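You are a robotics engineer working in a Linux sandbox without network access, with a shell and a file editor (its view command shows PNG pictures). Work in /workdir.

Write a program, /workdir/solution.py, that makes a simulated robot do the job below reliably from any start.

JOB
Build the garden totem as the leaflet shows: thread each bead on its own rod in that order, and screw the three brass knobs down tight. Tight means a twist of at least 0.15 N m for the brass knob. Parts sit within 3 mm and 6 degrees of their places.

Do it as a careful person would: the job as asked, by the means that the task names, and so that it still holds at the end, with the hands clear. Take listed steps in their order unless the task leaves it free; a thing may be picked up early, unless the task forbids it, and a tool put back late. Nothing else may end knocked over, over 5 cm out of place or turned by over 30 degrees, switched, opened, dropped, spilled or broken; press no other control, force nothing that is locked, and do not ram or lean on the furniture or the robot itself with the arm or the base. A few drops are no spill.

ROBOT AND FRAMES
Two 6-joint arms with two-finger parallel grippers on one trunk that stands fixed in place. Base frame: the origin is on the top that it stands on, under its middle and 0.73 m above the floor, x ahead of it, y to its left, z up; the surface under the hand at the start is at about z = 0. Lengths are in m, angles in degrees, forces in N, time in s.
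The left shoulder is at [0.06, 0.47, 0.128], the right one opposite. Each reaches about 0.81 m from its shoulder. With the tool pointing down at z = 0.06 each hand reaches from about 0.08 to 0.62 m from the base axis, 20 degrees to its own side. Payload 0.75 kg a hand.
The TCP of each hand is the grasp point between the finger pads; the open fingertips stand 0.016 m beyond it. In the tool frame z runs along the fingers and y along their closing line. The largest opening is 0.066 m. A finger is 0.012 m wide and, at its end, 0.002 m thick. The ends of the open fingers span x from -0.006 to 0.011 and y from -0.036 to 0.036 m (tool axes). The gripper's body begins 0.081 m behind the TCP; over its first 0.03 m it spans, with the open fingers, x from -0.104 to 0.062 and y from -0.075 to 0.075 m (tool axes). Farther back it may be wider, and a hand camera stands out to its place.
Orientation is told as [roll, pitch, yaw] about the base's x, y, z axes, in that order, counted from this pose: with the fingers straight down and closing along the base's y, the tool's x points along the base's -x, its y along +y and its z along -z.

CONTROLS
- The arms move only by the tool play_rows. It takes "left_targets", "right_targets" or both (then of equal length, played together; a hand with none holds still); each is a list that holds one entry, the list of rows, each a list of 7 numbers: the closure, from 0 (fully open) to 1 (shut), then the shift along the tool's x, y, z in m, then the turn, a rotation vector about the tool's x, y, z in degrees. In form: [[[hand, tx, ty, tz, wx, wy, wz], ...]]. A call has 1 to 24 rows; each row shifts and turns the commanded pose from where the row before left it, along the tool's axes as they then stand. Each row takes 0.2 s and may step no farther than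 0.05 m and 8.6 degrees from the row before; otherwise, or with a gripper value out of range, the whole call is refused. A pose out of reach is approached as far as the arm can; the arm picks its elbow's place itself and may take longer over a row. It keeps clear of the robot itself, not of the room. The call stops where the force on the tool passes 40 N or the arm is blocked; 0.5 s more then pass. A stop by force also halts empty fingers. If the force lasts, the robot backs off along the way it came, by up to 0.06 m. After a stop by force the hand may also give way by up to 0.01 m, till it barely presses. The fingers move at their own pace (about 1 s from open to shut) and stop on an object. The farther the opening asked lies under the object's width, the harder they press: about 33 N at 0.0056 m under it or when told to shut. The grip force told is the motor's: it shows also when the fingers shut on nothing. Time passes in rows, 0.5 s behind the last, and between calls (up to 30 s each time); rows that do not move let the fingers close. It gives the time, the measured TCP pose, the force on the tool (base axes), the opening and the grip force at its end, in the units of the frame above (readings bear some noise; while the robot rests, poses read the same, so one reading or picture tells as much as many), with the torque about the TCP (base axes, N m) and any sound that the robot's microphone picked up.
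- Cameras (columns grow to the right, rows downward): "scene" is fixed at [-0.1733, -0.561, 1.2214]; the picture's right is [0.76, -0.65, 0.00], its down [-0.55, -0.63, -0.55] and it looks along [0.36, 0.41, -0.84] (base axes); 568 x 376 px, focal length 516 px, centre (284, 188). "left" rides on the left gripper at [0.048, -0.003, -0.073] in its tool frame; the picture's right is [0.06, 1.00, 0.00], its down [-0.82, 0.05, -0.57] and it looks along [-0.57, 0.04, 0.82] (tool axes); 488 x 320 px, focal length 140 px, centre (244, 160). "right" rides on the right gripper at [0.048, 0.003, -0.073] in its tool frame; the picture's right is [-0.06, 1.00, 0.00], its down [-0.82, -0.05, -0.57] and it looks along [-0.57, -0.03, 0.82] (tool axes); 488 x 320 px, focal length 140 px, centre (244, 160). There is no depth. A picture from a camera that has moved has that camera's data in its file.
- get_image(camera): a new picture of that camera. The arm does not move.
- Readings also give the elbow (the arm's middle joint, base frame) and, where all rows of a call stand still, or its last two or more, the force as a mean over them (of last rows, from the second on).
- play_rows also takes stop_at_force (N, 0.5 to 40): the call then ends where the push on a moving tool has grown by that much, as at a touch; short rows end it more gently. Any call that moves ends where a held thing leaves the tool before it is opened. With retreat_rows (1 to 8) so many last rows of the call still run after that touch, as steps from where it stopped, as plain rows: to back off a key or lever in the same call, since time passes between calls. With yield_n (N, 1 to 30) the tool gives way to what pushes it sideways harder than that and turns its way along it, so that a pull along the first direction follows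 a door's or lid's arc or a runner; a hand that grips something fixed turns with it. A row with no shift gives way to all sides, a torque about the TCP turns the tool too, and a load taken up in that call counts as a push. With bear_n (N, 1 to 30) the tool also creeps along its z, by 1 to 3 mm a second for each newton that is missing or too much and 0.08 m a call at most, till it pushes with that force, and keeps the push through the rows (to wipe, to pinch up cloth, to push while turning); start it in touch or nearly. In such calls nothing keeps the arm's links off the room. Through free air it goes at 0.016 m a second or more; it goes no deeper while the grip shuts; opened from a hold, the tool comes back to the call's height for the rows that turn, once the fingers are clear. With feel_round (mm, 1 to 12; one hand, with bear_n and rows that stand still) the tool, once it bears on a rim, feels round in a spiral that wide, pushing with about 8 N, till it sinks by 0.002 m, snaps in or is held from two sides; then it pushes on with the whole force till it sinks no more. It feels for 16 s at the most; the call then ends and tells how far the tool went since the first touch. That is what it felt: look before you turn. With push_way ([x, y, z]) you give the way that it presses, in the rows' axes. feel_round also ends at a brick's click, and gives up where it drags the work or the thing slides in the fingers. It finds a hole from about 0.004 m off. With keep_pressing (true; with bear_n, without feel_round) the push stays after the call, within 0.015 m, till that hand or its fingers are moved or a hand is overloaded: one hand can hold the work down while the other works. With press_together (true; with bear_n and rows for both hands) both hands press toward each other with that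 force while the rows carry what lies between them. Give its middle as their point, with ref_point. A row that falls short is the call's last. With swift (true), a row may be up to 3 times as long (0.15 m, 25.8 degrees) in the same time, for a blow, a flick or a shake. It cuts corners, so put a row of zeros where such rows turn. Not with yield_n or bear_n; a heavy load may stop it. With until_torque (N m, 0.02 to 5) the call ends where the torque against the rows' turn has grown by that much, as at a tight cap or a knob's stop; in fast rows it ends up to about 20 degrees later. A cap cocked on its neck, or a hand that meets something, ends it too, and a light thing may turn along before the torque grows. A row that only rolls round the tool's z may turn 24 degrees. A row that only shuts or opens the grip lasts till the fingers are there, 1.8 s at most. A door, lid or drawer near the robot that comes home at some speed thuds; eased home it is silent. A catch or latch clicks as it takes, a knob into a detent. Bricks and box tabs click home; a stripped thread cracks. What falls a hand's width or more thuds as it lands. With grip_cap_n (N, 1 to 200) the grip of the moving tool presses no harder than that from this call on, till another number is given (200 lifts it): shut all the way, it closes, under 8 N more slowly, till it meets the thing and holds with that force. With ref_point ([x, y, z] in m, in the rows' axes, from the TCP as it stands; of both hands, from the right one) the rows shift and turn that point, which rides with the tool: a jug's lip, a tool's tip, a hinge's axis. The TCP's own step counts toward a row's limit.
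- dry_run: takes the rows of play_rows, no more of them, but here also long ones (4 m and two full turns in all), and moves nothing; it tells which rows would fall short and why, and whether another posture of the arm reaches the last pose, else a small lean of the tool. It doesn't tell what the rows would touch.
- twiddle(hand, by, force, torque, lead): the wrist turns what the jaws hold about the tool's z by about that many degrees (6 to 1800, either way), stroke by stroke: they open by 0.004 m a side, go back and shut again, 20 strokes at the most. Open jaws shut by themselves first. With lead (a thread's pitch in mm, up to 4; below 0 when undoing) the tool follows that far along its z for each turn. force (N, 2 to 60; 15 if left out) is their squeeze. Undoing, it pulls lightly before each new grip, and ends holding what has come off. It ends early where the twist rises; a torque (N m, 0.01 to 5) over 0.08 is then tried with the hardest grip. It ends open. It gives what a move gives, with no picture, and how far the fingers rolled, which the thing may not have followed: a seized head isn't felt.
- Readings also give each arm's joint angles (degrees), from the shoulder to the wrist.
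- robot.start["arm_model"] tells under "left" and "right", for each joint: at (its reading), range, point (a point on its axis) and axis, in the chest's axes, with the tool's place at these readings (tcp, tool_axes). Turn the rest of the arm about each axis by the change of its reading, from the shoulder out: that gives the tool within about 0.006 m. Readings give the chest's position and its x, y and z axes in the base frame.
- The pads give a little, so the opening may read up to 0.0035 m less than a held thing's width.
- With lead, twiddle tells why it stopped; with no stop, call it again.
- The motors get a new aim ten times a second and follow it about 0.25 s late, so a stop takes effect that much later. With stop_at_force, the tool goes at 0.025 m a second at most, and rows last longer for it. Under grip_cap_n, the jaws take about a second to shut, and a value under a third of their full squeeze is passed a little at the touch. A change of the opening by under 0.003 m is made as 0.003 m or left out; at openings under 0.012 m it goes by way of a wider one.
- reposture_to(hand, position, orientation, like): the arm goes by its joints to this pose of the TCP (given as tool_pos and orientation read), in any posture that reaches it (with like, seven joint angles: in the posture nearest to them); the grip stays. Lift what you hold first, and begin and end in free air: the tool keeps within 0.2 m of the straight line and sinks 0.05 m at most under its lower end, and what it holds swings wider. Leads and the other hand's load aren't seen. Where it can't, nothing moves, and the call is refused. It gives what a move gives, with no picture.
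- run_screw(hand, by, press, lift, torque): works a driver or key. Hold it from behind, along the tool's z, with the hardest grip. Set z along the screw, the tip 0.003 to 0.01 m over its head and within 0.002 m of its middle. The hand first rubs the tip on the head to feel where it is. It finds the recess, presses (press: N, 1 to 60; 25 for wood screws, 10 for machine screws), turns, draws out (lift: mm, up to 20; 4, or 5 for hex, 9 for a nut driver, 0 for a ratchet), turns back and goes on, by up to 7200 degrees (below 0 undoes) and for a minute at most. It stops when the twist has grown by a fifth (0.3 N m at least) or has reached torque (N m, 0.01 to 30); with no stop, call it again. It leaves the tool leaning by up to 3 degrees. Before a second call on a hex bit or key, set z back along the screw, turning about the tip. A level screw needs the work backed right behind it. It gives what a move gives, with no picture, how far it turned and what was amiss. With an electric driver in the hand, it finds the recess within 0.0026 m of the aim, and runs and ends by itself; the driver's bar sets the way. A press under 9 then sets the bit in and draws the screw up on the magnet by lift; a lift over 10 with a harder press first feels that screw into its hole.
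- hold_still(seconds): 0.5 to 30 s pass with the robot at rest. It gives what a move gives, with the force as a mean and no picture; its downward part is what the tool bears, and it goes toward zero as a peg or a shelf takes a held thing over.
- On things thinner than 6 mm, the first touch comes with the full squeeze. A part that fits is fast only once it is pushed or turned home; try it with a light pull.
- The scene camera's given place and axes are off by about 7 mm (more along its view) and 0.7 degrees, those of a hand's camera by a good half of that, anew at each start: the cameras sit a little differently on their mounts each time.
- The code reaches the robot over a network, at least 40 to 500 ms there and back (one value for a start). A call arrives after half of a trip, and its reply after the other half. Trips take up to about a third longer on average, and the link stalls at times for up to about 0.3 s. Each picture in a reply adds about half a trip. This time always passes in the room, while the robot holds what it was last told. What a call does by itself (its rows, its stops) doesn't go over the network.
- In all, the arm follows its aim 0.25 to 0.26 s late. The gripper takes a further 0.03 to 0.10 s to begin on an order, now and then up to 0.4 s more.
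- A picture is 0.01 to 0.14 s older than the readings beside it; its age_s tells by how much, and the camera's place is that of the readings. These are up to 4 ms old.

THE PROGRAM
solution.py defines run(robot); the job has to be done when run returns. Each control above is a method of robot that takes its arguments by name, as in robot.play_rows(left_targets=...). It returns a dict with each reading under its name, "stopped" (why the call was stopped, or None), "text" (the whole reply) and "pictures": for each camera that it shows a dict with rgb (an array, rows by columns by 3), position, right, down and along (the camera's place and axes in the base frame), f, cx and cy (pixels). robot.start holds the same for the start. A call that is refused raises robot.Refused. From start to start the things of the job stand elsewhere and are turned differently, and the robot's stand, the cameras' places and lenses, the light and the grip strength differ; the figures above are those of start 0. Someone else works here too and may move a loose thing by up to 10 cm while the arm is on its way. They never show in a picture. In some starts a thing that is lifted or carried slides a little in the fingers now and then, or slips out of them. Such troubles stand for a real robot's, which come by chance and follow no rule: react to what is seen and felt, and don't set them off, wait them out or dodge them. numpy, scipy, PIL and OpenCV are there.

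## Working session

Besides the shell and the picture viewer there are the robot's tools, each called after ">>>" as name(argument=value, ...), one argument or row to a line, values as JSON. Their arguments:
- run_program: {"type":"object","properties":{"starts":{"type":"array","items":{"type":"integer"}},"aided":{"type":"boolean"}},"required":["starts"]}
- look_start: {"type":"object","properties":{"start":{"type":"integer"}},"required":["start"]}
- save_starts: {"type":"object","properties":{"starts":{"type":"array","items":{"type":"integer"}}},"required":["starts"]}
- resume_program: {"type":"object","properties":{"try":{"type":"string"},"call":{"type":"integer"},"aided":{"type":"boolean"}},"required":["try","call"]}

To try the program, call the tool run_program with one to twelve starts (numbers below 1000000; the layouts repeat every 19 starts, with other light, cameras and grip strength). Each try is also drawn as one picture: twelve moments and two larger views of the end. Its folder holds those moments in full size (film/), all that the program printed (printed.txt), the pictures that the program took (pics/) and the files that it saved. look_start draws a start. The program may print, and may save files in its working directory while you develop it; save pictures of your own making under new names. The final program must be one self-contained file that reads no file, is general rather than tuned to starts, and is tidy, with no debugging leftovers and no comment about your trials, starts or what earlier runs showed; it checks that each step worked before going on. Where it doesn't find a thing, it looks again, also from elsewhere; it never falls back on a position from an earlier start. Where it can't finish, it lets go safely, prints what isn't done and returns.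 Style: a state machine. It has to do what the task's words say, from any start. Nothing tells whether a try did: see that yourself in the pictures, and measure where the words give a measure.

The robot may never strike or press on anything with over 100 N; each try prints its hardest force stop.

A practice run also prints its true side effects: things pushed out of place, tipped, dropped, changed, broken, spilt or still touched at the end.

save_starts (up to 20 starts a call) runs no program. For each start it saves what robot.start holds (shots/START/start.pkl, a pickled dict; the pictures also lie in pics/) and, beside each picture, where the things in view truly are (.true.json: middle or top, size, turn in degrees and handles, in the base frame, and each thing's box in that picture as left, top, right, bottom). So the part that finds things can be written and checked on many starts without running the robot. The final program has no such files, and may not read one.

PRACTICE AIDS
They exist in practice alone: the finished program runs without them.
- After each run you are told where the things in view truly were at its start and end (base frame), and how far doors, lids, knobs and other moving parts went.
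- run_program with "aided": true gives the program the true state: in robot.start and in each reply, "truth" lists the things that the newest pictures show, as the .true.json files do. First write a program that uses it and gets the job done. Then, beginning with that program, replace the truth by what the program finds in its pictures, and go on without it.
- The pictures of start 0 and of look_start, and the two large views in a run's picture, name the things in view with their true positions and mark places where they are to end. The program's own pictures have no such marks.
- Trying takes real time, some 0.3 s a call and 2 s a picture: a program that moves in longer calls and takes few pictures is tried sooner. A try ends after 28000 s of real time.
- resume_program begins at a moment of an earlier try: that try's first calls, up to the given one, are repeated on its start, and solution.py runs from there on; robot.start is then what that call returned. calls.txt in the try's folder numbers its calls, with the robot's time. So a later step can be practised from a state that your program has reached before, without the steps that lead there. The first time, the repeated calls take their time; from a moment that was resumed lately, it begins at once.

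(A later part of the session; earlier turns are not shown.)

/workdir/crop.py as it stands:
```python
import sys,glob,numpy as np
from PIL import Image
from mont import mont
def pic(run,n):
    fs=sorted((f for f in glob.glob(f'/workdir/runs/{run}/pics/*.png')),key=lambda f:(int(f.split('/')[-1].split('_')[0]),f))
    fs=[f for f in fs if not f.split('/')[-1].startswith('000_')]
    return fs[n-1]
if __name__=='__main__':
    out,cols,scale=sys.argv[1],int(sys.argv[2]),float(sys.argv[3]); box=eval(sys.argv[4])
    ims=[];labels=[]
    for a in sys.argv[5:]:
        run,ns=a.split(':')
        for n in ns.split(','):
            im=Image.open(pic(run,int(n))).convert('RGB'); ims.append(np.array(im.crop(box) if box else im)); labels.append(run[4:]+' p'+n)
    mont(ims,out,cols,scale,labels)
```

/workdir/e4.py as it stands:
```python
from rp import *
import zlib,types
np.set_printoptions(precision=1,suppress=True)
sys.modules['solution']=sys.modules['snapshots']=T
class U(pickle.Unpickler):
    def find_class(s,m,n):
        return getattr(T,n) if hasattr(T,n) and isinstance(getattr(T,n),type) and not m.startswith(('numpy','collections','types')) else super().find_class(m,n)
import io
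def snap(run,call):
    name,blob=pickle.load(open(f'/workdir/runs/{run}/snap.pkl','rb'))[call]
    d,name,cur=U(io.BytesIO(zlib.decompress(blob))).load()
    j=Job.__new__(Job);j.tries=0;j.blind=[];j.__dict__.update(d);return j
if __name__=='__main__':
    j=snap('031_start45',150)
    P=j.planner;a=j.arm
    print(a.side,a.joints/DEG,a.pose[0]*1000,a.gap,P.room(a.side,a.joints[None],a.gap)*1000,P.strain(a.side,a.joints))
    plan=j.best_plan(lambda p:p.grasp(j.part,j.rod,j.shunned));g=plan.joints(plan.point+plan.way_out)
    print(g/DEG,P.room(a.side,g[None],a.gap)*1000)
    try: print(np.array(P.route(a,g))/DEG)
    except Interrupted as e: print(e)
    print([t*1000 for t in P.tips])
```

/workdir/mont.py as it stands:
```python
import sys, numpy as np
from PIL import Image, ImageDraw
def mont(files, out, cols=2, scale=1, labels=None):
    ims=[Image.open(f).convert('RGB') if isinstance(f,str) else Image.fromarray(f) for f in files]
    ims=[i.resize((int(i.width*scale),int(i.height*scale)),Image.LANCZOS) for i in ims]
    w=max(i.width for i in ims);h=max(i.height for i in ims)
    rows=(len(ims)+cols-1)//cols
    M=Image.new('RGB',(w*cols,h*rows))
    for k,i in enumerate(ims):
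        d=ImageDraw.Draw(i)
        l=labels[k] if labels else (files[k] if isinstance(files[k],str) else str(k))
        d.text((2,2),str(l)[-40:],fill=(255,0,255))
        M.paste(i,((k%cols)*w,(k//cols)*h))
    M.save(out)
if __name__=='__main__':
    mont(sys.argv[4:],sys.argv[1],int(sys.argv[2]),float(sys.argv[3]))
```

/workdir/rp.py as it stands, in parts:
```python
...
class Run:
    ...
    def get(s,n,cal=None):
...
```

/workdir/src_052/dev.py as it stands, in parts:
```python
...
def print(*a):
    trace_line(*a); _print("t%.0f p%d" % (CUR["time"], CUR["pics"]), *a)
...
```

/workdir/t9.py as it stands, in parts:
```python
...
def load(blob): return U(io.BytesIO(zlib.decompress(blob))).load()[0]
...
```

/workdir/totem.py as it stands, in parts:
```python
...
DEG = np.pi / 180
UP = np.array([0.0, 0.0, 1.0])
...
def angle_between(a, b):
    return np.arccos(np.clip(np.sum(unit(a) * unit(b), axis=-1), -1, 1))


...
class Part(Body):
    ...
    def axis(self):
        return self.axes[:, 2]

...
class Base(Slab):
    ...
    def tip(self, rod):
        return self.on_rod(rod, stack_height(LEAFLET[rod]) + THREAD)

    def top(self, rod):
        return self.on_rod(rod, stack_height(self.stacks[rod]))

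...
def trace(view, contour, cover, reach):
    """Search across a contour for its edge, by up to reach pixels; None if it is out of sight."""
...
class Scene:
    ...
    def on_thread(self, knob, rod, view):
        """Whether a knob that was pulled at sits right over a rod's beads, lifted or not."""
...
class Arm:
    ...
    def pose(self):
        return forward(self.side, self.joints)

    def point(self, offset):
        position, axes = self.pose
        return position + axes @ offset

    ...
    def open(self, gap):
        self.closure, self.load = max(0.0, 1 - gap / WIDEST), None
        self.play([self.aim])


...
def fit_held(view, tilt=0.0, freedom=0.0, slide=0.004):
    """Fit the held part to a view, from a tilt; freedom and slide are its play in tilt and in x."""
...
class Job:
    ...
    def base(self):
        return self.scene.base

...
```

```bash
cd /workdir; cat > g11.py <<'E'
from rp import *
import re
from e4 import snap
np.set_printoptions(precision=1,suppress=True)
D=[]
for d in sorted(glob.glob('runs/052*')):
    R=Run(d[5:]);L=open(d+'/trace.txt').read().split('\n')
    heads=[(i,l.split()) for i,l in enumerate(L) if re.match(r'[a-z_]+:? t\d',l)]
    for k,(i,w) in enumerate(heads):
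        if w[0]!='catch_thread': continue
        j=snap(d[5:],int(w[2][1:]));n=int(w[3][1:])+1;a=j.arm
        nx=[h[1][0][:3] for h in heads[k+1:k+3]]
        looked=int(heads[k+1][1][3][1:])>=n
        ax=a.pose[1];m=(a.point(a.load.mouth)-j.base.tip(j.rod))@ax*1000
        s='%s p%d r%d %s t%d %s mt %s load %s tilt %.0f lean %.0f'%(d[14:],n,j.rod,a.side[0],j.tries,'/'.join(nx),m,a.load.position[[0,2]]*1000,np.arctan2(a.load.axis[0],-a.load.axis[2])/DEG,angle_between(ax[:,2],-UP)/DEG)
        v,S=R.get(n-1);s+=' free %.1f'%(fit_held(v).value[0]*1000)
        if looked:
            v,S=R.get(n);kn=fit_held(v,slide=0);S.on_thread(kn,j.rod,v)
            s+=' | rise %.1f dz %.1f gap %s'%((v.tool_position-a.pose[0])[2]*1000,kn.value[2]*1000,(kn.mouth-S.base.top(j.rod))*1000)
        print(s)
E
python g11.py
```

```text
76 p94 r0 r t1 reg/rec mt [ 0.9 -1.9  3.6] load [-0.9  7.1] tilt 1 lean 2 free -1.5 | rise -0.2 dz 1.5 gap [ 3.  -1.   4.8]
76 p109 r0 r t1 rec/ins mt [ 0.1 -1.   3.3] load [-1.3  9.2] tilt 1 lean 1 free -1.4 | rise 3.9 dz -2.9 gap [ 2.6 -3.3 13.5]
76 p112 r0 r t2 rec/ins mt [0.2 0.9 2.4] load [-1.3  6.3] tilt 1 lean 2 free -0.3 | rise 6.4 dz 0.0 gap [ 2. -4. 14.]
76 p115 r0 r t3 reg/rec mt [ 1.  -3.5  6.4] load [-1.3  6.3] tilt 1 lean 1 free -0.3 | rise 2.5 dz 3.6 gap [-3.6  3.3  2.5]
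76 p144 r2 l t1 reg/scr mt [0.8 1.6 3.2] load [-1.1  7.3] tilt 0 lean 0 free -0.3
77 p95 r0 l t1 reg/scr mt [1.6 1.8 3. ] load [-0.1  3.8] tilt 0 lean 1 free -1.9
77 p113 r2 l t1 reg/scr mt [1.2 1.2 4.8] load [-0.8  7. ] tilt 0 lean 0 free -0.3
77 p147 r1 l t1 reg/scr mt [0.5 1.5 4.4] load [-0.9  8.2] tilt 0 lean 0 free -0.6
78 p90 r0 l t1 rec/ins mt [ 1.1 -0.5  1.7] load [1.1 6.8] tilt -0 lean 2 free 0.7 | rise 11.1 dz -0.0 gap [ 1.3 -2.5 19.5]
78 p93 r0 l t2 rec/ins mt [ 1.8 -0.8  1.8] load [1.1 6.7] tilt -0 lean 1 free 0.7 | rise 12.1 dz 0.0 gap [ 2.2 -3.7 20.2]
78 p96 r0 l t3 reg/scr mt [-2.1  0.3  5.2] load [1.1 6.7] tilt -0 lean 1 free 1.5
78 p114 r2 r t1 reg/scr mt [1.6 0.9 3.9] load [-0.6  7.2] tilt 0 lean 2 free -0.7 | rise 2.6 dz 1.0 gap [ 5.6 -5.9  7.7]
78 p133 r1 r t1 reg/scr mt [-0.  -0.   0.5] load [-1.4  7.3] tilt 0 lean 2 free -1.4
79 p183 r0 l t1 reg/scr mt [0.5 0.3 5. ] load [-0.3  6.4] tilt -0 lean 0 free -0.5 | rise 5.4 dz 0.9 gap [-4.2  1.9  9.5]
79 p209 r2 r t1 rec/ins mt [ 0.  -1.1  2.3] load [-0.4 11.1] tilt -0 lean 0 free 0.2 | rise 12.8 dz -0.1 gap [ 1.4  1.6 20.6]
79 p212 r2 r t2 rec/ins mt [-2.6 -0.3  4.9] load [-0.4 11.1] tilt -0 lean 0 free 0.1 | rise 15.1 dz -0.2 gap [-1.7  0.4 20.5]
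79 p215 r2 r t3 rec/ins mt [ 2.6  1.5 -0.3] load [-0.4 10.8] tilt -0 lean 0 free -0.2 | rise 8.2 dz 0.2 gap [ 3.2 -1.  18.3]
79 p223 r2 r t1 reg/scr mt [-1.4  0.1  4.8] load [-1.1  6.6] tilt 1 lean 1 free 0.4 | rise -3.4 dz -2.6 gap [-0.4  0.7  4.4]
79 p256 r1 l t1 rec/ins mt [-0.   0.3  3.3] load [1.2 6.4] tilt -1 lean 4 free -0.5 | rise 12.7 dz 0.6 gap [ 1.   3.8 18.9]
79 p259 r1 l t2 reg/scr mt [0.7 1.  6.1] load [1.2 6.6] tilt -1 lean 3 free -0.1
80 p148 r0 r t1 reg/scr mt [ 0.1 -2.1  5.7] load [-0.1  7.4] tilt 0 lean 1 free -1.7 | rise 6.5 dz -0.4 gap [ 2.2 -1.8 11.3]
80 p168 r2 l t1 reg/scr mt [-0.7  0.1  2.8] load [1.3 4.9] tilt -0 lean 1 free 0.4
80 p191 r1 r t1 rec/ins mt [0.8 0.9 0.6] load [0.3 6.5] tilt 0 lean 2 free -2.3 | rise 10.1 dz -0.0 gap [ 1.1  0.2 19.5]
80 p194 r1 r t2 rec/ins mt [-0.5  0.2  0.8] load [0.3 6.7] tilt 0 lean 2 free -2.3 | rise 12.2 dz -0.1 gap [-0.1 -1.6 21.5]
80 p197 r1 r t3 rec/ins mt [1.8 0.8 1.3] load [0.3 6.7] tilt 0 lean 2 free -2.3 | rise 11.9 dz 0.2 gap [ 2.2 -2.7 20.4]
80 p205 r1 r t1 rec/ins mt [ 0.3 -0.5  2.5] load [-1.2  7.6] tilt 1 lean 2 free -2.1 | rise 12.7 dz -0.1 gap [ 3.1 -1.5 20.2]
80 p213 r1 r t1 rec/ins mt [0.7 0.5 0.9] load [0.5 7.2] tilt -0 lean 2 free -1.4 | rise 13.4 dz 0.1 gap [ 1.5 -2.5 22.3]
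80 p227 r1 r t1 rec/ins mt [-1.  -0.8  5.4] load [-2.8  9.6] tilt 0 lean 1 free -2.6 | rise 14.0 dz -0.1 gap [ 1.5 -3.8 18.8]
80 p230 r1 r t2 rec/ins mt [1.6 0.6 3.4] load [-2.8  9.5] tilt 0 lean 2 free 0.2 | rise 12.4 dz -0.0 gap [ 4.9 -4.6 19. ]
81 p105 r0 l t1 reg/scr mt [-0.   1.2  3.4] load [-0.7  6.7] tilt 0 lean 1 free -0.8
81 p125 r2 l t1 reg/scr mt [0.3 1.1 5.1] load [-0.1  9.1] tilt 0 lean 1 free -0.3 | rise 6.8 dz 1.1 gap [ 3.9  5.7 10.6]
81 p144 r1 l t1 reg/scr mt [0.3 1.4 4.3] load [-0.3  6.4] tilt 0 lean 1 free -0.3
82 p107 r0 r t1 rec/exa mt [ 1.5 -1.9  4.3] load [-2.8 17.4] tilt 0 lean 2 free -0.2
82 p117 r0 r t1 reg/scr mt [ 2.6 -0.4 -8. ] load [-2.9 17.5] tilt -0 lean 4 free -0.5
82 p142 r2 l t1 reg/scr mt [-1.1  0.   6.7] load [-0.4  6.8] tilt 0 lean 1 free 0.8 | rise 3.0 dz 1.4 gap [1.2 1.4 4.9]
82 p173 r1 l t1 rec/ins mt [-1.4  0.3  5.1] load [0.7 7.2] tilt 0 lean 0 free 0.6 | rise 13.1 dz 0.2 gap [ 0.9 -1.  17.8]
82 p176 r1 l t2 rec/ins mt [0.6 1.4 3.4] load [0.7 6.9] tilt 0 lean 1 free 0.5 | rise 10.4 dz 0.3 gap [-2.  -2.1 16.7]
82 p179 r1 l t3 rec/ins mt [ 0.3 -1.   3.1] load [0.7 6.8] tilt 0 lean 0 free 0.4 | rise 9.7 dz 0.3 gap [ 1.6 -0.4 16.3]
82 p187 r1 l t1 reg/scr mt [-1.3  0.6  6.9] load [0.2 7.4] tilt 0 lean 1 free 0.9
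83 p128 r0 l t1 rec/ins mt [ 1.9 -1.3  0.6] load [-0.3  5.6] tilt 0 lean 1 free -0.6 | rise 10.7 dz 0.1 gap [ 2.4 -1.5 20. ]
83 p131 r0 l t2 rec/ins mt [ 2.8 -2.1  1.7] load [-0.3  5.6] tilt 0 lean 1 free -0.7 | rise 11.4 dz -0.1 gap [ 1.5 -2.8 19.9]
83 p134 r0 l t3 rec/ins mt [-0.4 -1.5  1. ] load [-0.3  5.3] tilt 0 lean 1 free -0.6 | rise 9.0 dz 0.0 gap [ 2.6  0.3 18.1]
83 p142 r0 l t1 rec/ins mt [-1.4 -2.7  1.1] load [-0.4  7.7] tilt 0 lean 1 free -0.3 | rise 11.6 dz 0.1 gap [ 5.5  3.  20.4]
83 p145 r0 l t2 reg/scr mt [0.5 1.4 5.4] load [-0.4  7.7] tilt 0 lean 1 free -0.1
83 p163 r2 r t1 reg/rec mt [5.5 1.1 8.5] load [-0.5  6.9] tilt 0 lean 1 free -0.3 | rise 10.8 dz 2.5 gap [ 4.4  0.5 10. ]
83 p232 r1 r t1 reg/scr mt [-1.1 -0.8  2. ] load [1.3 5.5] tilt -0 lean 2 free -0.7
84 p108 r0 l t1 reg/scr mt [0.5 0.2 5.6] load [0.3 6.1] tilt -0 lean 1 free -0.4 | rise 6.1 dz -0.0 gap [-2.5  1.6 10.5]
84 p124 r2 r t1 rec/ins mt [-0.7  0.5  3.8] load [-0.1  7.6] tilt 0 lean 0 free 0.4 | rise 12.1 dz 0.0 gap [ 0.5 -0.4 18.3]
84 p127 r2 r t2 rec/ins mt [ 1.2 -0.3  2.9] load [-0.1  7.7] tilt 0 lean 1 free 0.4 | rise 12.5 dz 0.8 gap [ 0.8 -0.3 18.8]
84 p130 r2 r t3 reg/scr mt [-1.7  0.5  4.7] load [-0.1  8.5] tilt 0 lean 0 free 0.4
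84 p144 r1 l t1 rec/ins mt [-0.9  0.3  5.5] load [-1.9  8.1] tilt 0 lean 2 free 0.9 | rise 13.6 dz -0.0 gap [-3.7  2.1 18.1]
84 p147 r1 l t2 rec/ins mt [-0.3 -0.5  4.7] load [-1.9  7.9] tilt 0 lean 1 free 0.9 | rise 13.0 dz -0.7 gap [-2.1  2.2 19. ]
84 p150 r1 l t3 reg/scr mt [-1.4 -0.7  5.1] load [-1.9  7.9] tilt 0 lean 1 free 1.7
85 p114 r0 l t1 reg/scr mt [ 1.3 -0.5  8.5] load [0.8 8.8] tilt -0 lean 1 free 0.7 | rise 4.2 dz -4.6 gap [-0.3 -1.2 10.3]
85 p161 r2 r t1 rec/ins mt [ 0.4 -0.7  2.2] load [-0.1  8.3] tilt 0 lean 2 free -0.4 | rise 8.7 dz 0.5 gap [ 0.4 -0.9 16.1]
85 p164 r2 r t2 reg/scr mt [ 1.  -1.2  4.9] load [-0.1  8.8] tilt 0 lean 1 free -0.1
85 p202 r1 l t1 reg/scr mt [-1.5  0.6  3.8] load [-1.6  7. ] tilt 0 lean 2 free 0.1
86 p112 r0 l t1 reg/scr mt [0.7 1.7 4. ] load [0.9 4. ] tilt -0 lean 1 free -0.8 | rise 7.4 dz 1.1 gap [-0.5  0.9 12.3]
86 p183 r1 l t1 rec/ins mt [-0.4  0.2  3.9] load [0.6 6.4] tilt -0 lean 0 free 0.7 | rise 11.0 dz 0.4 gap [ 3.9  1.2 16.7]
86 p186 r1 l t2 rec/ins mt [-1.5 -0.3  3.4] load [0.6 6.3] tilt -0 lean 1 free 0.5 | rise 12.2 dz 0.3 gap [ 3.8  3.8 18.5]
86 p189 r1 l t3 rec/ins mt [1.4 2.  2.3] load [0.6 6.4] tilt -0 lean 0 free 0.8 | rise 12.6 dz 0.3 gap [-0.5  0.6 20. ]
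86 p202 r1 l t1 reg/scr mt [-0.5  0.   3.1] load [-0.5  5.8] tilt 0 lean 1 free 0.6
87 p155 r2 l t1 reg/scr mt [ 0.8 -0.9  9. ] load [-0.2  7.1] tilt 0 lean 0 free 0.2 | rise 5.6 dz -0.3 gap [-4.4  0.9  6.9]
87 p190 r1 l t1 reg/scr mt [ 0.3  0.2 -1.6] load [-0.7  1.4] tilt 0 lean 2 free 1.0
```

```bash
cd /workdir; for r in 037_start46 038_start46 039_start46 040_start46 041_start46 042_start46 043_start46 044_start46 045_start46; do echo "== $r $(stat -c %y runs/$r/printed.txt | cut -c12-16)"; head -c 700 runs/$r/printed.txt | cut -c1-170; done; grep -n -A32 "def thread" runs/037_start46/solution.py | cut -c1-130; grep -n -A25 "def catch_thread" runs/037_start46/solution.py | cut -c1-130
```

```text
== 037_start46 11:09
t475 p48 thread: the bead does not go on the rod
t494 p50 thread: the bead does not go on the rod
t581 p56 thread: the bead does not go on the rod
t594 p58 thread: the bead does not go on the rod
t614 p60 thread: the bead does not go on the rod
t942 p87 thread: the bead does not go on the rod
t960 p89 thread: the bead does not go on the rod
t981 p91 thread: the bead does not go on the rod
t1146 p106 thread: the bead does not go on the rod
t1169 p108 thread: the bead does not go on the rod
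t1187 p110 thread: the bead does not go on the rod
t1354 p126 thread: the bead does not go on the rod
t1374 p128 thread: the bead does not go on the rod
t1397 p130 thread: the bead does not go on the rod
t1
== 038_start46 11:40
t940 p87 A hover (1.3 -0.3 6.8) [-0.05 -3.57  1.26  0.06 -1.08 -0.05]
t941 p87    still (1.2 -0.5 7.1) [-0.06 -3.3   0.82  0.09 -0.81 -0.05]
t943 p87    centre (0.3 0.1 6.8) [-0.02 -3.03  0.27  0.11 -0.41 -0.04]
t945 p87    down (1.3 0.1 0.3) [ 0.03 -2.99  0.35 -0.19 -0.38  0.18]
t951 p87 A hover (0.8 -0.3 8.5) [-0.02 -3.04  0.46  0.18 -0.58 -0.08]
t953 p87    still (0.7 -0.5 8.8) [-0.02 -2.97  0.39  0.18 -0.58 -0.08]
t959 p87    centre (0.6 -0.1 10.7) [-0.07 -3.13  1.07  0.37 -0.91 -0.11]
t962 p87    down (1.1 -0.0 -0.2) [-0.02 -2.26 -1.03  0.22  0.6  -0.13]
t967 p87 B hover (1.6 0.0 8.2) [ 0.09 -3.52  1.38  0.05 -1.04  0.4 ]
t973 p87    centre (-0.3 0.5 11.0) [ 0.05 -2.82  0.62  0.05 -0.69
== 039_start46 11:46
t933 p88    aim p88 [ 66.2  36.4  39.2  -0.  104.3 -98.7] at (-40.7 11.2 23.2) base (-0.3 -0.0 -0.0) bead (-0.2 -0.4 -0.0)
t936 p89    above p89 [ 61.5  40.8  32.7   0.  107.  -73.5] at (1.7 -0.4 16.5) base (-0.0 -0.6 -0.0) bead (0.1 -0.4 -0.0)
t939 p90    hover p90 [ 61.6  39.2  37.3   0.1 103.7 -73.4] at (0.4 -0.1 7.3) base (0.1 -0.8 -0.0) bead (0.1 -0.7 -0.0)
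t944 p91    centre p91 [ 61.7  38.6  38.2  -0.1 103.1 -73.4] at (0.1 -0.4 8.4) base (-0.0 -0.7 -0.0) bead (0.3 -0.7 -0.0)
t948 p92    down p92 [ 61.6  36.5  44.4   0.2  98.1 -73.4] at (-0.7 0.0 -4.6) base (-0.1 -0.6 -0.0) bead (0.2 -0.6 -0.0)
t951 p93    up p93 [ 61.7  37.9  39.3   0.1 102.  -73.2] at (-0.4 0.4 8.6) base (0.1 -0.6 -0
== 040_start46 11:55
t941 p87 off (0, 0) bear 8 wide 4 at (0.5 -0.4 0.2)
t948 p87     ! 948.5 [] stopped in row 4 (right hand): it sank and bears again, or is held from two sides; the commanded pose is now t
t948 p87 time: 948.5 right joints allow a turn about the tool's z of: [240.0, -100.0] the right tool went since the first touch: [-0.0014, -0.0008, -0.0571] stopped in ro
t948 p87    now (-1.5 -1.0 -57.5) [-1.2, -2.2, -0.1]
t957 p88    load (3.8 -0.2 5.7) [  0.2   0.  -57.3]
t965 p88 off (1, 1) bear 8 wide 5 at (1.2 0.8 0.3)
t974 p88     ! 973.9 [] stopped in row 4 (right hand): it sank and bears a
== 041_start46 12:03
t948 p87 thread: the bead does not go on the rod
t963 p89 thread: the bead does not go on the rod
t978 p91 thread: the bead does not go on the rod
t993 p93 thread: the bead does not go on the rod
t1154 p108 thread: the bead does not go on the rod
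t1177 p110 thread: the bead does not go on the rod
t1199 p112 thread: the bead does not go on the rod
t1222 p114 thread: the bead does not go on the rod
t1338 p127 END t1338 c567 p127 cpu16 set() [5, 6, 4] grip 16.7
== 042_start46 12:15
t976 p88 d 1.5 az 0 at (0.3 -0.2 -1.8) 21s  now (-0.3 -0.0 -57.5) load (3.2 -0.2 5.9) [  0.2   0.  -57.3]
t998 p89 d 2.0 az 120 at (-1.9 1.5 -2.3) 6s  it sank and bears again, or is held from two sides; the commanded pos now (-1.5 -0.3 -58.0) load (3.4 -0.2 5.7) [  0.2   0.  
t1020 p90 d 2.5 az 240 at (-1.6 -1.0 -4.7) 6s  it sank and bears again, or is held from two sides; the commanded pos now (-1.0 -0.4 -58.2) load (3.3 -0.2 5.8) [  0.2   0.
t1046 p91 d 3.0 az 60 at (1.0 2.7 0.1) 8s  it sank and bears again, or is held from two sides; the commanded pos now (-0.9 -0.4 -58.3) load (3.4 -0.1 5.8) [  0.2   0.  -5
t1083 p92 d 3.5 az 180 at (-2.4 -0.2 -2.7) 21s  now (-0.6 -0.4 
== 043_start46 12:33
t958 p87     ! 957.9 [] stopped in row 4 (right hand): it sank and bears again, or is held from two sides; the commanded pose is now t
t1040 p95 d 0.0 az 0 at (-1.5 -0.6 -2.5) 12s chest axes: [[1.0, 0.0, -0.0001], [0.0, 1.0, 0.0], [0.0001, 0.0, 1.0]] stopped in row 4 (right hand): it sank and bears again
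t1074 p96 d 2.0 az 120 at (-2.4 1.1 -3.0) 17s chest position: [-0.0001, 0.0001, 0.1281] chest axes: [[1.0, 0.0, 0.0], [0.0, 1.0, 0.0], [0.0, 0.0, 1.0]] now (-4.8 -3.3 -3.
t1107
== 044_start46 12:48
t956 p87     ! 955.6 [] stopped in row 4 (right hand): it sank and bears again, or is held from two sides; the commanded pose is now t
t1206 p96 probe: the knob does not go on the rod
t1290 p99 END t1290 c553 p99 cpu10 {0, 1} [4, 4, 5] grip 32.7
== 045_start46 13:00
t1247 p101 probe: the knob does not go on the rod
t1275 p103 END t1275 c531 p103 cpu4 {0, 1} [4, 4, 5] grip 32.5
434:    def threaded(self, rod):
435-        """The parts on a rod, each where it sits when it is home."""
436-        stack = self.stacks[rod]
437-        return [Part(kind, self.on_rod(rod, stack_height(stack[:k]) + shape_of(kind).half))
438-                for k, kind in enumerate(stack)]
439-
440-    @property
441-    def parts(self):
442-        return [part for rod in RODS for part in self.threaded(rod)]
443-
444-    def levelled(self):
445-        """A copy that stands level on the board."""
446-        return Base(np.r_[self.position[:2], BOARD_SIZE[2] + BASE_SIZE[2]],
447-                    self.level.T @ self.axes, self.stacks)
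448-
449-    @property
450-    def level(self):
451-        """The small rotation that takes the vertical to the rods' direction."""
452-        return swing(UP, self.axes[:, 2])
453-
454-    def far_feet(self, rod):
455-        return self.world(np.array([[0.035, -0.1, 0], [-0.035, -0.1, 0]]) * np.sign(ROD_PLACES[rod]))
456-
457-    def dragged(self, rod, pull):
458-        """The base as it stands after an end rod was carried along; it follows like a trailer."""
459-        moved = self.levelled()
460-        for step in [pull / 5] * 5:
461-            hitch = moved.on_rod(rod, 0)
462-            lever = hitch - moved.far_feet(rod).mean(0)
463-            moved.axes = turn(2, np.cross(lever, step)[2] / (lever @ lever)) @ moved.axes
464-            moved.position = moved.position + hitch + step - moved.on_rod(rod, 0)
465-        return moved
466-
--
1859:    def thread(self):
1860-        """Bring the part's hole over the rod's tip, and lower it on to the rod."""
1861-        arm, plan, load, tip = self.arm, self.plan, self.arm.load, self.base.tip(self.rod)
1862-        mouth = load.position - load.shape.half * load.axis
1863-        self.tries += 1
1864-        self.go(self.above_rod())
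1865-        arm.move(mouth, tip + HOVER * UP, plan.axes, step=0.004)
1866-        arm.centre(mouth, tip, 0.0007)
1867-        if load.kind == KNOB:
1868-            arm.move(mouth, tip - 0.008 * UP, plan.axes, step=0.003, free=False)
1869-            return self.catch_thread
1870-        for depth in (0.012, 0.022):          # a bead that sticks in its hole's bevel needs more
1871-            arm.move(mouth, tip - depth * UP, plan.axes, step=0.003, free=False)
1872-            sunk = tip[2] - arm.point(mouth)[2]
1873-            if sunk > 0.007:
1874-                self.place(load.kind)
1875-                return self.release
1876-            if sunk < 0.002:
1877-                break
1878-        raise Interrupted("the bead does not go on the rod")
1879-
1880-    def release(self):
1881-        """Take the bead down the rod as far as the hand can go, and let it slide home."""
1882-        arm, plan, load = self.arm, self.plan, self.arm.load
1883-        arm.move(load.position, plan.point, plan.axes, step=0.008, free=False)
1884-        arm.open(plan.gap)
1885-        clear = self.base.tip(self.rod) + (0.012 + load.shape.half) * UP
1886-        arm.move(load.position, clear, free=False)
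1887-        return self.verify
1888-
1889-    def verify(self):
1890-        """See that the rod bears the part that was put on it last."""
1891-        knob, views = KNOB in self.base.stacks[self.rod], []
1926:    def catch_thread(self):
1927-        """Turn the knob on to the thread, and try it with a light pull before letting it go."""
1928-        arm = self.arm
1929-        stroke = self.roll_limit() - arm.reading[5]
1930-        arm.grip(HARDEST)
1931-        arm.roll(stroke, 13 * DEG)
1932-        before = arm.pose[0]
1933-        arm.shift(0.012 * UP, step=0.003, free=False)
1934-        if arm.pose[0][2] > before[2] + 0.003 and self.holds():
1935-            view = arm.look()
1936-            if self.scene.gap_below(fit_load(view) or arm.load, self.rod, view) > THREAD:
1937-                arm.roll(-stroke)
1938-                raise Interrupted("the knob has not caught the thread")
1939-            arm.shift(before - arm.pose[0], step=0.003, free=False)
1940-        self.place(KNOB)
1941-        self.strokes, self.rise, self.seated = 0, TRAVEL - PITCH * stroke / (2 * np.pi), False
1942-        arm.open(KNOB_OPENING)
1943-        return self.regrip
1944-
1945-    def screw(self):
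1946-        """Turn the knob by one stroke of the wrist, or till it meets its seat."""
1947-        arm, start = self.arm, self.arm.reading[5]
1948-        stopped = arm.roll(self.roll_limit() - start, 13 * DEG, until_torque=SEATING_TWIST)
1949-        self.idle_twists[arm.side] += [] if stopped else [arm.twist]
1950-        self.rise = max(self.rise - PITCH * (arm.reading[5] - start) / (2 * np.pi), 0.0)
1951-        self.seated = stopped and self.rise < TRAVEL / 2
```

```bash
cd /workdir; python crop.py o.png 5 1.6 "(164,60,324,240)" 052_start76:94,95,115,116 052_start83:163,164,167,173 052_start78:114 052_start85:123
```

```text
(no output)
```

View /workdir/o.png

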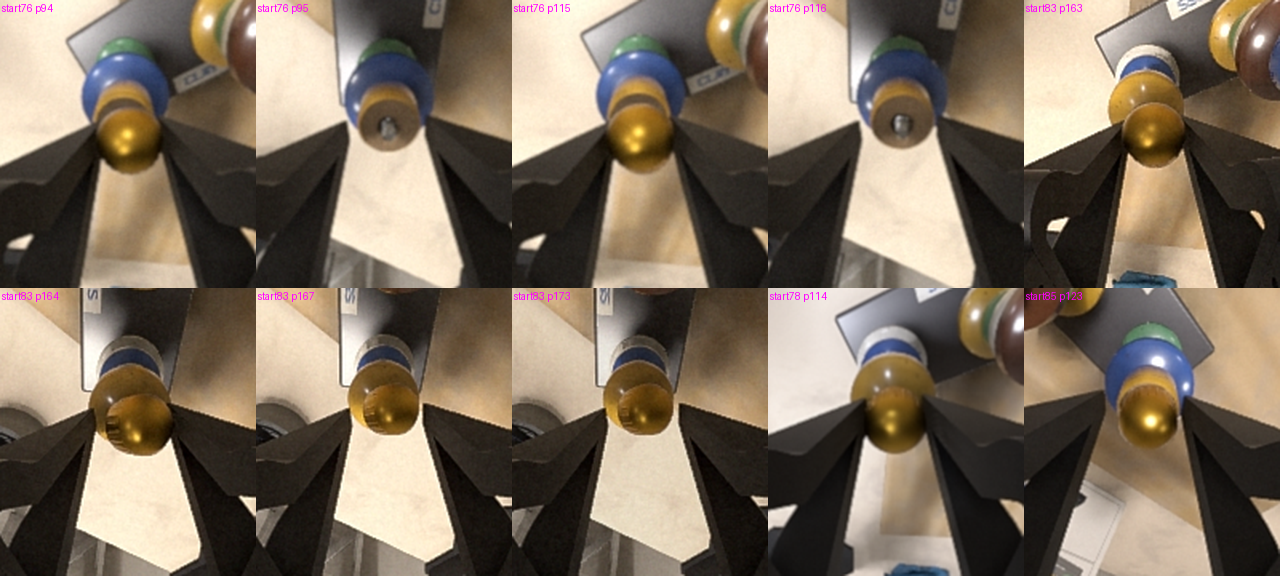

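```bash
cd /workdir; for r in 043_start46 044_start46 045_start46; do echo "== $r"; cut -c1-330 runs/$r/printed.txt | sed 's/chest axes.*1.0\]\]//; s/chest position[^]]*\]//' | head -14;  done; tail -48 runs/043_start46/solution.py | cut -c1-220; cat tq.py | head -40 | cut -c1-200; cat build.py
```

```text
== 043_start46
t958 p87     ! 957.9 [] stopped in row 4 (right hand): it sank and bears again, or is held from two sides; the commanded pose is now t
t1040 p95 d 0.0 az 0 at (-1.5 -0.6 -2.5) 12s  stopped in row 4 (right hand): it sank and bears again, or is held from two sides; the commanded pose is now the measured one now (-3.0 -2.5 -6.2) rest (-3.2 -2.9 -5.6) load (-0.8 0.0 7.8) [  0.5   0.  -57.3]
t1074 p96 d 2.0 az 120 at (-2.4 1.1 -3.0) 17s   now (-4.8 -3.3 -3.4) rest (-4.8 -3.0 -3.5) load (-1.6 0.0 8.4) [  0.5   0.  -57.3]
t1107 p97 d 2.5 az 240 at (-2.6 -3.4 -5.6) 18s   now (-3.4 -2.6 -8.2) rest (-3.4 -2.6 -8.2) load (-1.5 0.2 6.3) [  0.5   0.  -57.3]
t1138 p98 d 3.0 az 60 at (0.2 1.6 -2.4) 17s  stopped in row 4 (right hand): it sank and bears again, or is held from two sides; the commanded pose is now the measured one now (-2.5 -2.4 -7.0) rest (-2.5 -2.4 -7.0) load (-1.8 0.1 5.7) [  0.5   0.  -57.3]
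t1168 p99 d 3.5 az 180 at (-6.2 -1.3 -2.7) 16s  stopped in row 4 (right hand): it sank and bears again, or is held from two sides; the commanded pose is now the measured one now (-2.7 -2.8 -6.7) rest (-2.7 -2.8 -6.7) load (-1.8 0.1 5.1) [  0.5   0.  -57.3]
t1191 p100 d 3.5 az 0 at (2.5 -1.1 -2.5) 9s  stopped in row 4 (right hand): it sank and bears again, or is held from two sides; the commanded pose is now the measured one now (8.2 3.1 -11.1) rest (8.1 3.1 -11.3) load (-2.0 0.1 8.8) [  0.5   0.  -57.3]
t1219 p101 d 4.0 az 270 at (-1.2 -5.4 -6.0) 14s  stopped in row 4 (right hand): it sank and bears again, or is held from two sides; the commanded pose is now the measured one now (3.0 -0.0 -14.0) rest (3.0 -0.2 -14.0) load (-2.1 0.2 6.1) [  0.5   0.  -57.3]
t1250 p102 d 0.0 az 0 at (-1.6 -1.0 -6.5) 14s  stopped in row 4 (right hand): it sank and bears again, or is held from two sides; the commanded pose is now the measured one now (10.4 -8.4 -34.0) rest (10.5 -8.5 -33.9) load (4.2 0.1 1.6) [ 43.7  -0.  -37. ]
t1250 p102 END t1250 c488 p102 cpu9 {0, 1} [4, 4, 4] grip 32.7
== 044_start46
t956 p87     ! 955.6 [] stopped in row 4 (right hand): it sank and bears again, or is held from two sides; the commanded pose is now t
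t1206 p96 probe: the knob does not go on the rod
t1290 p99 END t1290 c553 p99 cpu10 {0, 1} [4, 4, 5] grip 32.7
== 045_start46
t1247 p101 probe: the knob does not go on the rod
t1275 p103 END t1275 c531 p103 cpu4 {0, 1} [4, 4, 5] grip 32.5
        if RESUME:
            d, name, cur = pickle.loads(zlib.decompress(base64.b64decode(RESUME)))
            d["robot"] = robot
            for a in d["arms"].values(): a.robot = robot
            job.tries, job.blind = 0, []; job.__dict__.update(d); CUR.update(cur); job.arm.note(robot.start); CUR["calls"] -= 1
            job.survey = getattr(job, name)
        job.run()
        print("END t%.0f c%d p%d cpu%.0f" % (CUR["time"], CUR["calls"], CUR["pics"], time.process_time()), job.tight, [len(s) for s in job.base.stacks], "grip", CUR["gf"])
    except Exception:
        print(traceback.format_exc())
    finally:
        pickle.dump(LOG, open("log.pkl", "wb")); pickle.dump(SNAP, open("snap.pkl", "wb"))
STATES = "survey choose search examine approach grasp inspect put_down aim thread release verify catch_thread screw regrip tighten recover finish shift_base".split()
STATES = [s for s in STATES if hasattr(Job, s)]
RESUME='eAHt3Xl8Tde7+PGQiLFqqrGUmmuoohRhhZhDWkrpYEginEQkkZyY5ymGE4pD6aRqKFVjaZWwzLR0QFEdlaqpqtVqzX4n2evZ/XZzcO8/39/rvj699zo5z1ln7ed573Wenb2T7DsqaFa2nAFZ/w33VvEERSb3S/FmfRUf09vt9eQJSU5N6JEU6XY18XoCmyb38870Vh2dNSJHcmJUotsb
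np.set_printoptions(precision=1)
def m1(v): return "(%.1f %.1f %.1f)" % tuple(np.asarray(v) * 1000)
_wanted = Job.wanted
def wanted(self, rod):
    self.tight = {0, 1}
    return KNOB if len(self.base.stacks[rod]) >= 4 else _wanted(self, rod)
Job.wanted = wanted
def experiment(self):
    arm = self.arm
    if arm.load.kind != KNOB: return _thread(self)
    plan, load, tip = self.plan, arm.load, self.base.tip(self.rod)
    mouth = load.position - load.shape.half * load.axis
    for d, az in ((0, 0), (2, 120), (2.5, 240), (3, 60), (3.5, 180), (3.5, 0), (4, 270), (0, 0)):
        T = tip + np.array([-1.5, -1, 0]) / 1000 + d / 1000 * turn(2, az * DEG)[:, 0]
        self.go(self.above_rod())
        arm.move(mouth, T + HOVER * UP, plan.axes, step=0.004)
        arm.centre(mouth, T, 0.0007)
        arm.move(mouth, T - 0.008 * UP, step=0.003, free=False)
        s = "d %.1f az %d at %s" % (d, az, m1(arm.point(mouth) - tip))
        arm.grip(HARDEST)
        way = (-UP @ arm.pose[1]).round(4).tolist(); t = CUR["time"]
        r = _note(arm, arm.robot.play_rows(**{f"{arm.side}_targets": [[[1.0, 0, 0, 0, 0, 0, 0]] * 4]}, bear_n=5, feel_round=4, push_way=way))
        arm.aim, arm.aim_known = arm.reading, False
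        s += " %.0fs %s now %s" % (r["time"] - t, " ".join(r["text"].split("\n")[-2:])[-200:], m1(arm.point(mouth) - tip))
        arm.play([arm.aim] * 2); s += " rest " + m1(arm.point(mouth) - tip)
        arm.move(mouth, T + 0.02 * UP, step=0.006, free=False)
        l = fit_load(arm.look())
        print(s, "load", l and m1(l.position), l and l.axis * 57.3)
        arm.load = load = l or load
        mouth = load.position - load.shape.half * load.axis
        if abs(load.axis[0]) > 0.15: break
_thread = Job.thread
Job.thread = experiment
import sys
body=sys.argv[1]
src='''
import numpy as np
from scipy.spatial.transform import Rotation as Ro
def run(robot):
    H=%r
    S={}
    def play(rows,**k):
        r=robot.play_rows(**{H+'_targets':[[list(map(float,x)) for x in rows]]},**k)
        R=Ro.from_euler('xyz',r[H+'_orientation'],degrees=True).as_matrix()@np.diag([-1,1,-1.])
        S.update(q=r[H+'_joint angles'][6],t=-np.dot(r[H+'_torque'],R[:,2]),tz=r[H+'_torque'][2],gap=r[H+'_finger_gap'],f=r[H+'_gripper_force'],stop=r['stopped'])
        return r
    def show(): print('(%%.1f %%.2f %%.2f %%.1f)'%%(S['q'],S['t'],S['tz'],S['gap']*1000),end=' ')
    def roll(d,step=23,still=0,quiet=False,**k):
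        n=int(abs(d)/step-1e-6)+1
        play([[1,0,0,0,0,0,d/n]]*n+[[1,0,0,0,0,0,0]]*still,**k)
        if not quiet: show()
    def regrip(cap,back=0):
        play([[0.5,0,0,0,0,0,0]])
        if back:
            n=int(abs(back)/23)+1; play([[0.5,0,0,0,0,0,-back/n]]*n)
        play([[1,0,0,0,0,0,0]]*2,grip_cap_n=cap);print('\\ngrip',S['f'],end=' ');show()
''' % (sys.argv[2] if len(sys.argv)>2 else 'right')
src+=''.join('    '+l+'\n' for l in body.split('\n'))
open('/workdir/solution.py','w').write(src)
import glob,sys
def source():
    return ''.join(open(f).read() for f in sorted(glob.glob('/workdir/src/p*.py')))
if __name__=='__main__':
    s=source()
    open('/workdir/totem.py','w').write(s)
    if len(sys.argv)>1:
        open('/workdir/solution.py','w').write(s+(open('/workdir/src/dev.py').read()+'\n'.join(sys.argv[2:])+'\n' if sys.argv[1]=='dev' else ''))
    print(len(s.split('\n')),'lines')
```

```bash
cd /workdir; sed -n '/^thread t1[01]/,+16p' runs/052_start76/trace.txt | cut -c1-140 | head -70; python - <<'E'
import json,glob
f=sorted(glob.glob('/workdir/shots/*/pics/*left.true.json'))[0];d=json.load(open(f));print(f,str(d)[:900])
E
```

```text
thread t1122 c490 p108 cpu44 rod 0 brass knob #4
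     move [ 0.8 -1.3 1.7]
     centre [-0.2 0.1 2.4]
     move [-0.4 1.  6.7]
catch_thread t1133 c497 p108 cpu44 rod 0 brass knob #4
     move [ 1.9 -1.4 -5.5]
     on_thread False 0.51 [ 2.6 -3.3 13.5]
catch_thread: the knob has not caught the thread
recover t1144 c501 p109 cpu44 rod 0 brass knob #4
inspect t1146 c502 p109 cpu44 rod 0 brass knob #5
     fit_load 0.62 [-1.3 -0.2 6.5] tilt 1 (was [-1.3 -0.1 9.2] 1) gap 23.9
     best_plan right cost 0.2 lean 1 slant 1 rod True at [219.6 -23.2 173.6] gap 34
aim t1146 c503 p110 cpu44 rod 0 brass knob #5
     fit_load 0.59 [-1.3 -0.2 6.3] tilt 1 (was [-1.3 -0.2 6.5] 1) gap 23.9
     follow_base True 0.48 [1.1 0.2 0.6] [ 0.5  0.2 -0.1]
     follow_rod True 0.34 [-0.8 -0.  0. ] tip [220.1 -22.8 162.8]
     best_plan right cost 0.2 lean 1 slant 1 rod True at [220.1 -22.9 173.8] gap 34
thread t1148 c505 p111 cpu44 rod 0 brass knob #5
     move [ 1.6 -1.  1.8]
     centre [-0.1 -0.  5.9]
     move [-0.5 0.2 7.6]
catch_thread t1158 c511 p111 cpu44 rod 0 brass knob #5
     move [-0.1 -1.6 -5.1]
     on_thread False 0.51 [ 2. -4. 14.]
catch_thread: the knob has not caught the thread
recover t1169 c515 p112 cpu45 rod 0 brass knob #5
inspect t1170 c516 p112 cpu45 rod 0 brass knob #6
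     fit_load 0.60 [-1.3 -0.1 6.5] tilt 1 (was [-1.3 -0.2 6.3] 1) gap 23.9
     best_plan right cost 0.2 lean 1 slant 1 rod True at [220.1 -22.9 173.8] gap 34
aim t1170 c517 p113 cpu45 rod 0 brass knob #6
     fit_load 0.63 [-1.3 -0.2 6.3] tilt 1 (was [-1.3 -0.1 6.5] 1) gap 23.9
     follow_base True 0.47 [ 0.7 -0.5 0.9] [ 0.4  0.3 -0.4]
     follow_rod True 0.30 [-0.9 0.1 0. ] tip [219.8 -22.8 163.1]
     best_plan right cost 0.2 lean 1 slant 1 rod True at [219.8 -22.9 174.1] gap 34
thread t1172 c519 p114 cpu45 rod 0 brass knob #6
     move [-0.1 -2. -1.8]
     centre [-0.3 -0.5 3. ]
     move [-0.5 2.3 3.6]
catch_thread t1182 c525 p114 cpu45 rod 0 brass knob #6
     move [ 7.2 -2.8 -5.7]
     on_thread True 0.75 [-3.6 3.3 2.5]
     move [ 2.2 -0.6 2.4]
regrip t1193 c530 p115 cpu45 rod 0 brass knob #6
    ! 1196.7 ['heard: thud, thud'] None
     topmost 0.01 None
regrip: the knob does not show on its rod
recover t1197 c532 p116 cpu45 rod 0 brass knob #6
verify t1200 c534 p116 cpu45 rod 0 brass knob #7
     follow_base True 0.55 [-2.8 4.9 -1.1] [ 0.3  0.3 -1.3]
     topmost 0.02 None
     follow_base True 0.31 [-0.1 -2.3 -0.1] [-0.3 -0.2 -0.9]
/workdir/shots/0/pics/000_left.true.json {'time_s': 0.0, 'things': [{'name': 'totem base', 'centre': [0.285, 0.023, 0.101], 'size': [0.23, 0.09, 0.179], 'yaw': 35.0, 'tilt': 0, 'foot_top_z': [0.012, 0.191], 'box': [0, 0, 179, 120]}, {'name': 'disc bead', 'centre': [0.35, 0.349, 0.021], 'size': [0.052, 0.052, 0.017], 'yaw': 90.0, 'tilt': 0, 'foot_top_z': [0.012, 0.029], 'box': [274, 78, 300, 106]}, {'name': 'round bead', 'centre': [0.237, -0.252, 0.026], 'size': [0.035, 0.035, 0.028], 'yaw': -128.0, 'tilt': 0, 'foot_top_z': [0.012, 0.04]}, {'name': 'tapered bead', 'centre': [0.237, -0.386, 0.012], 'size': [0.043, 0.043, 0.023], 'yaw':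 77.0, 'tilt': 0, 'foot_top_z': [0.0, 0.023]}, {'name': 'disc bead', 'centre': [0.469, 0.267, 0.021], 'size': [0.052, 0.052, 0.017], 'yaw': 86.0, 'tilt': 0, 'foot_top_z': [0.012, 0.029], 'box': [236, 132, 257, 152]}, {'name': 'barrel bead', 'centre': [0.193, 0.289, 0.018], 'size': [0.03, 0.03, 0.026
```

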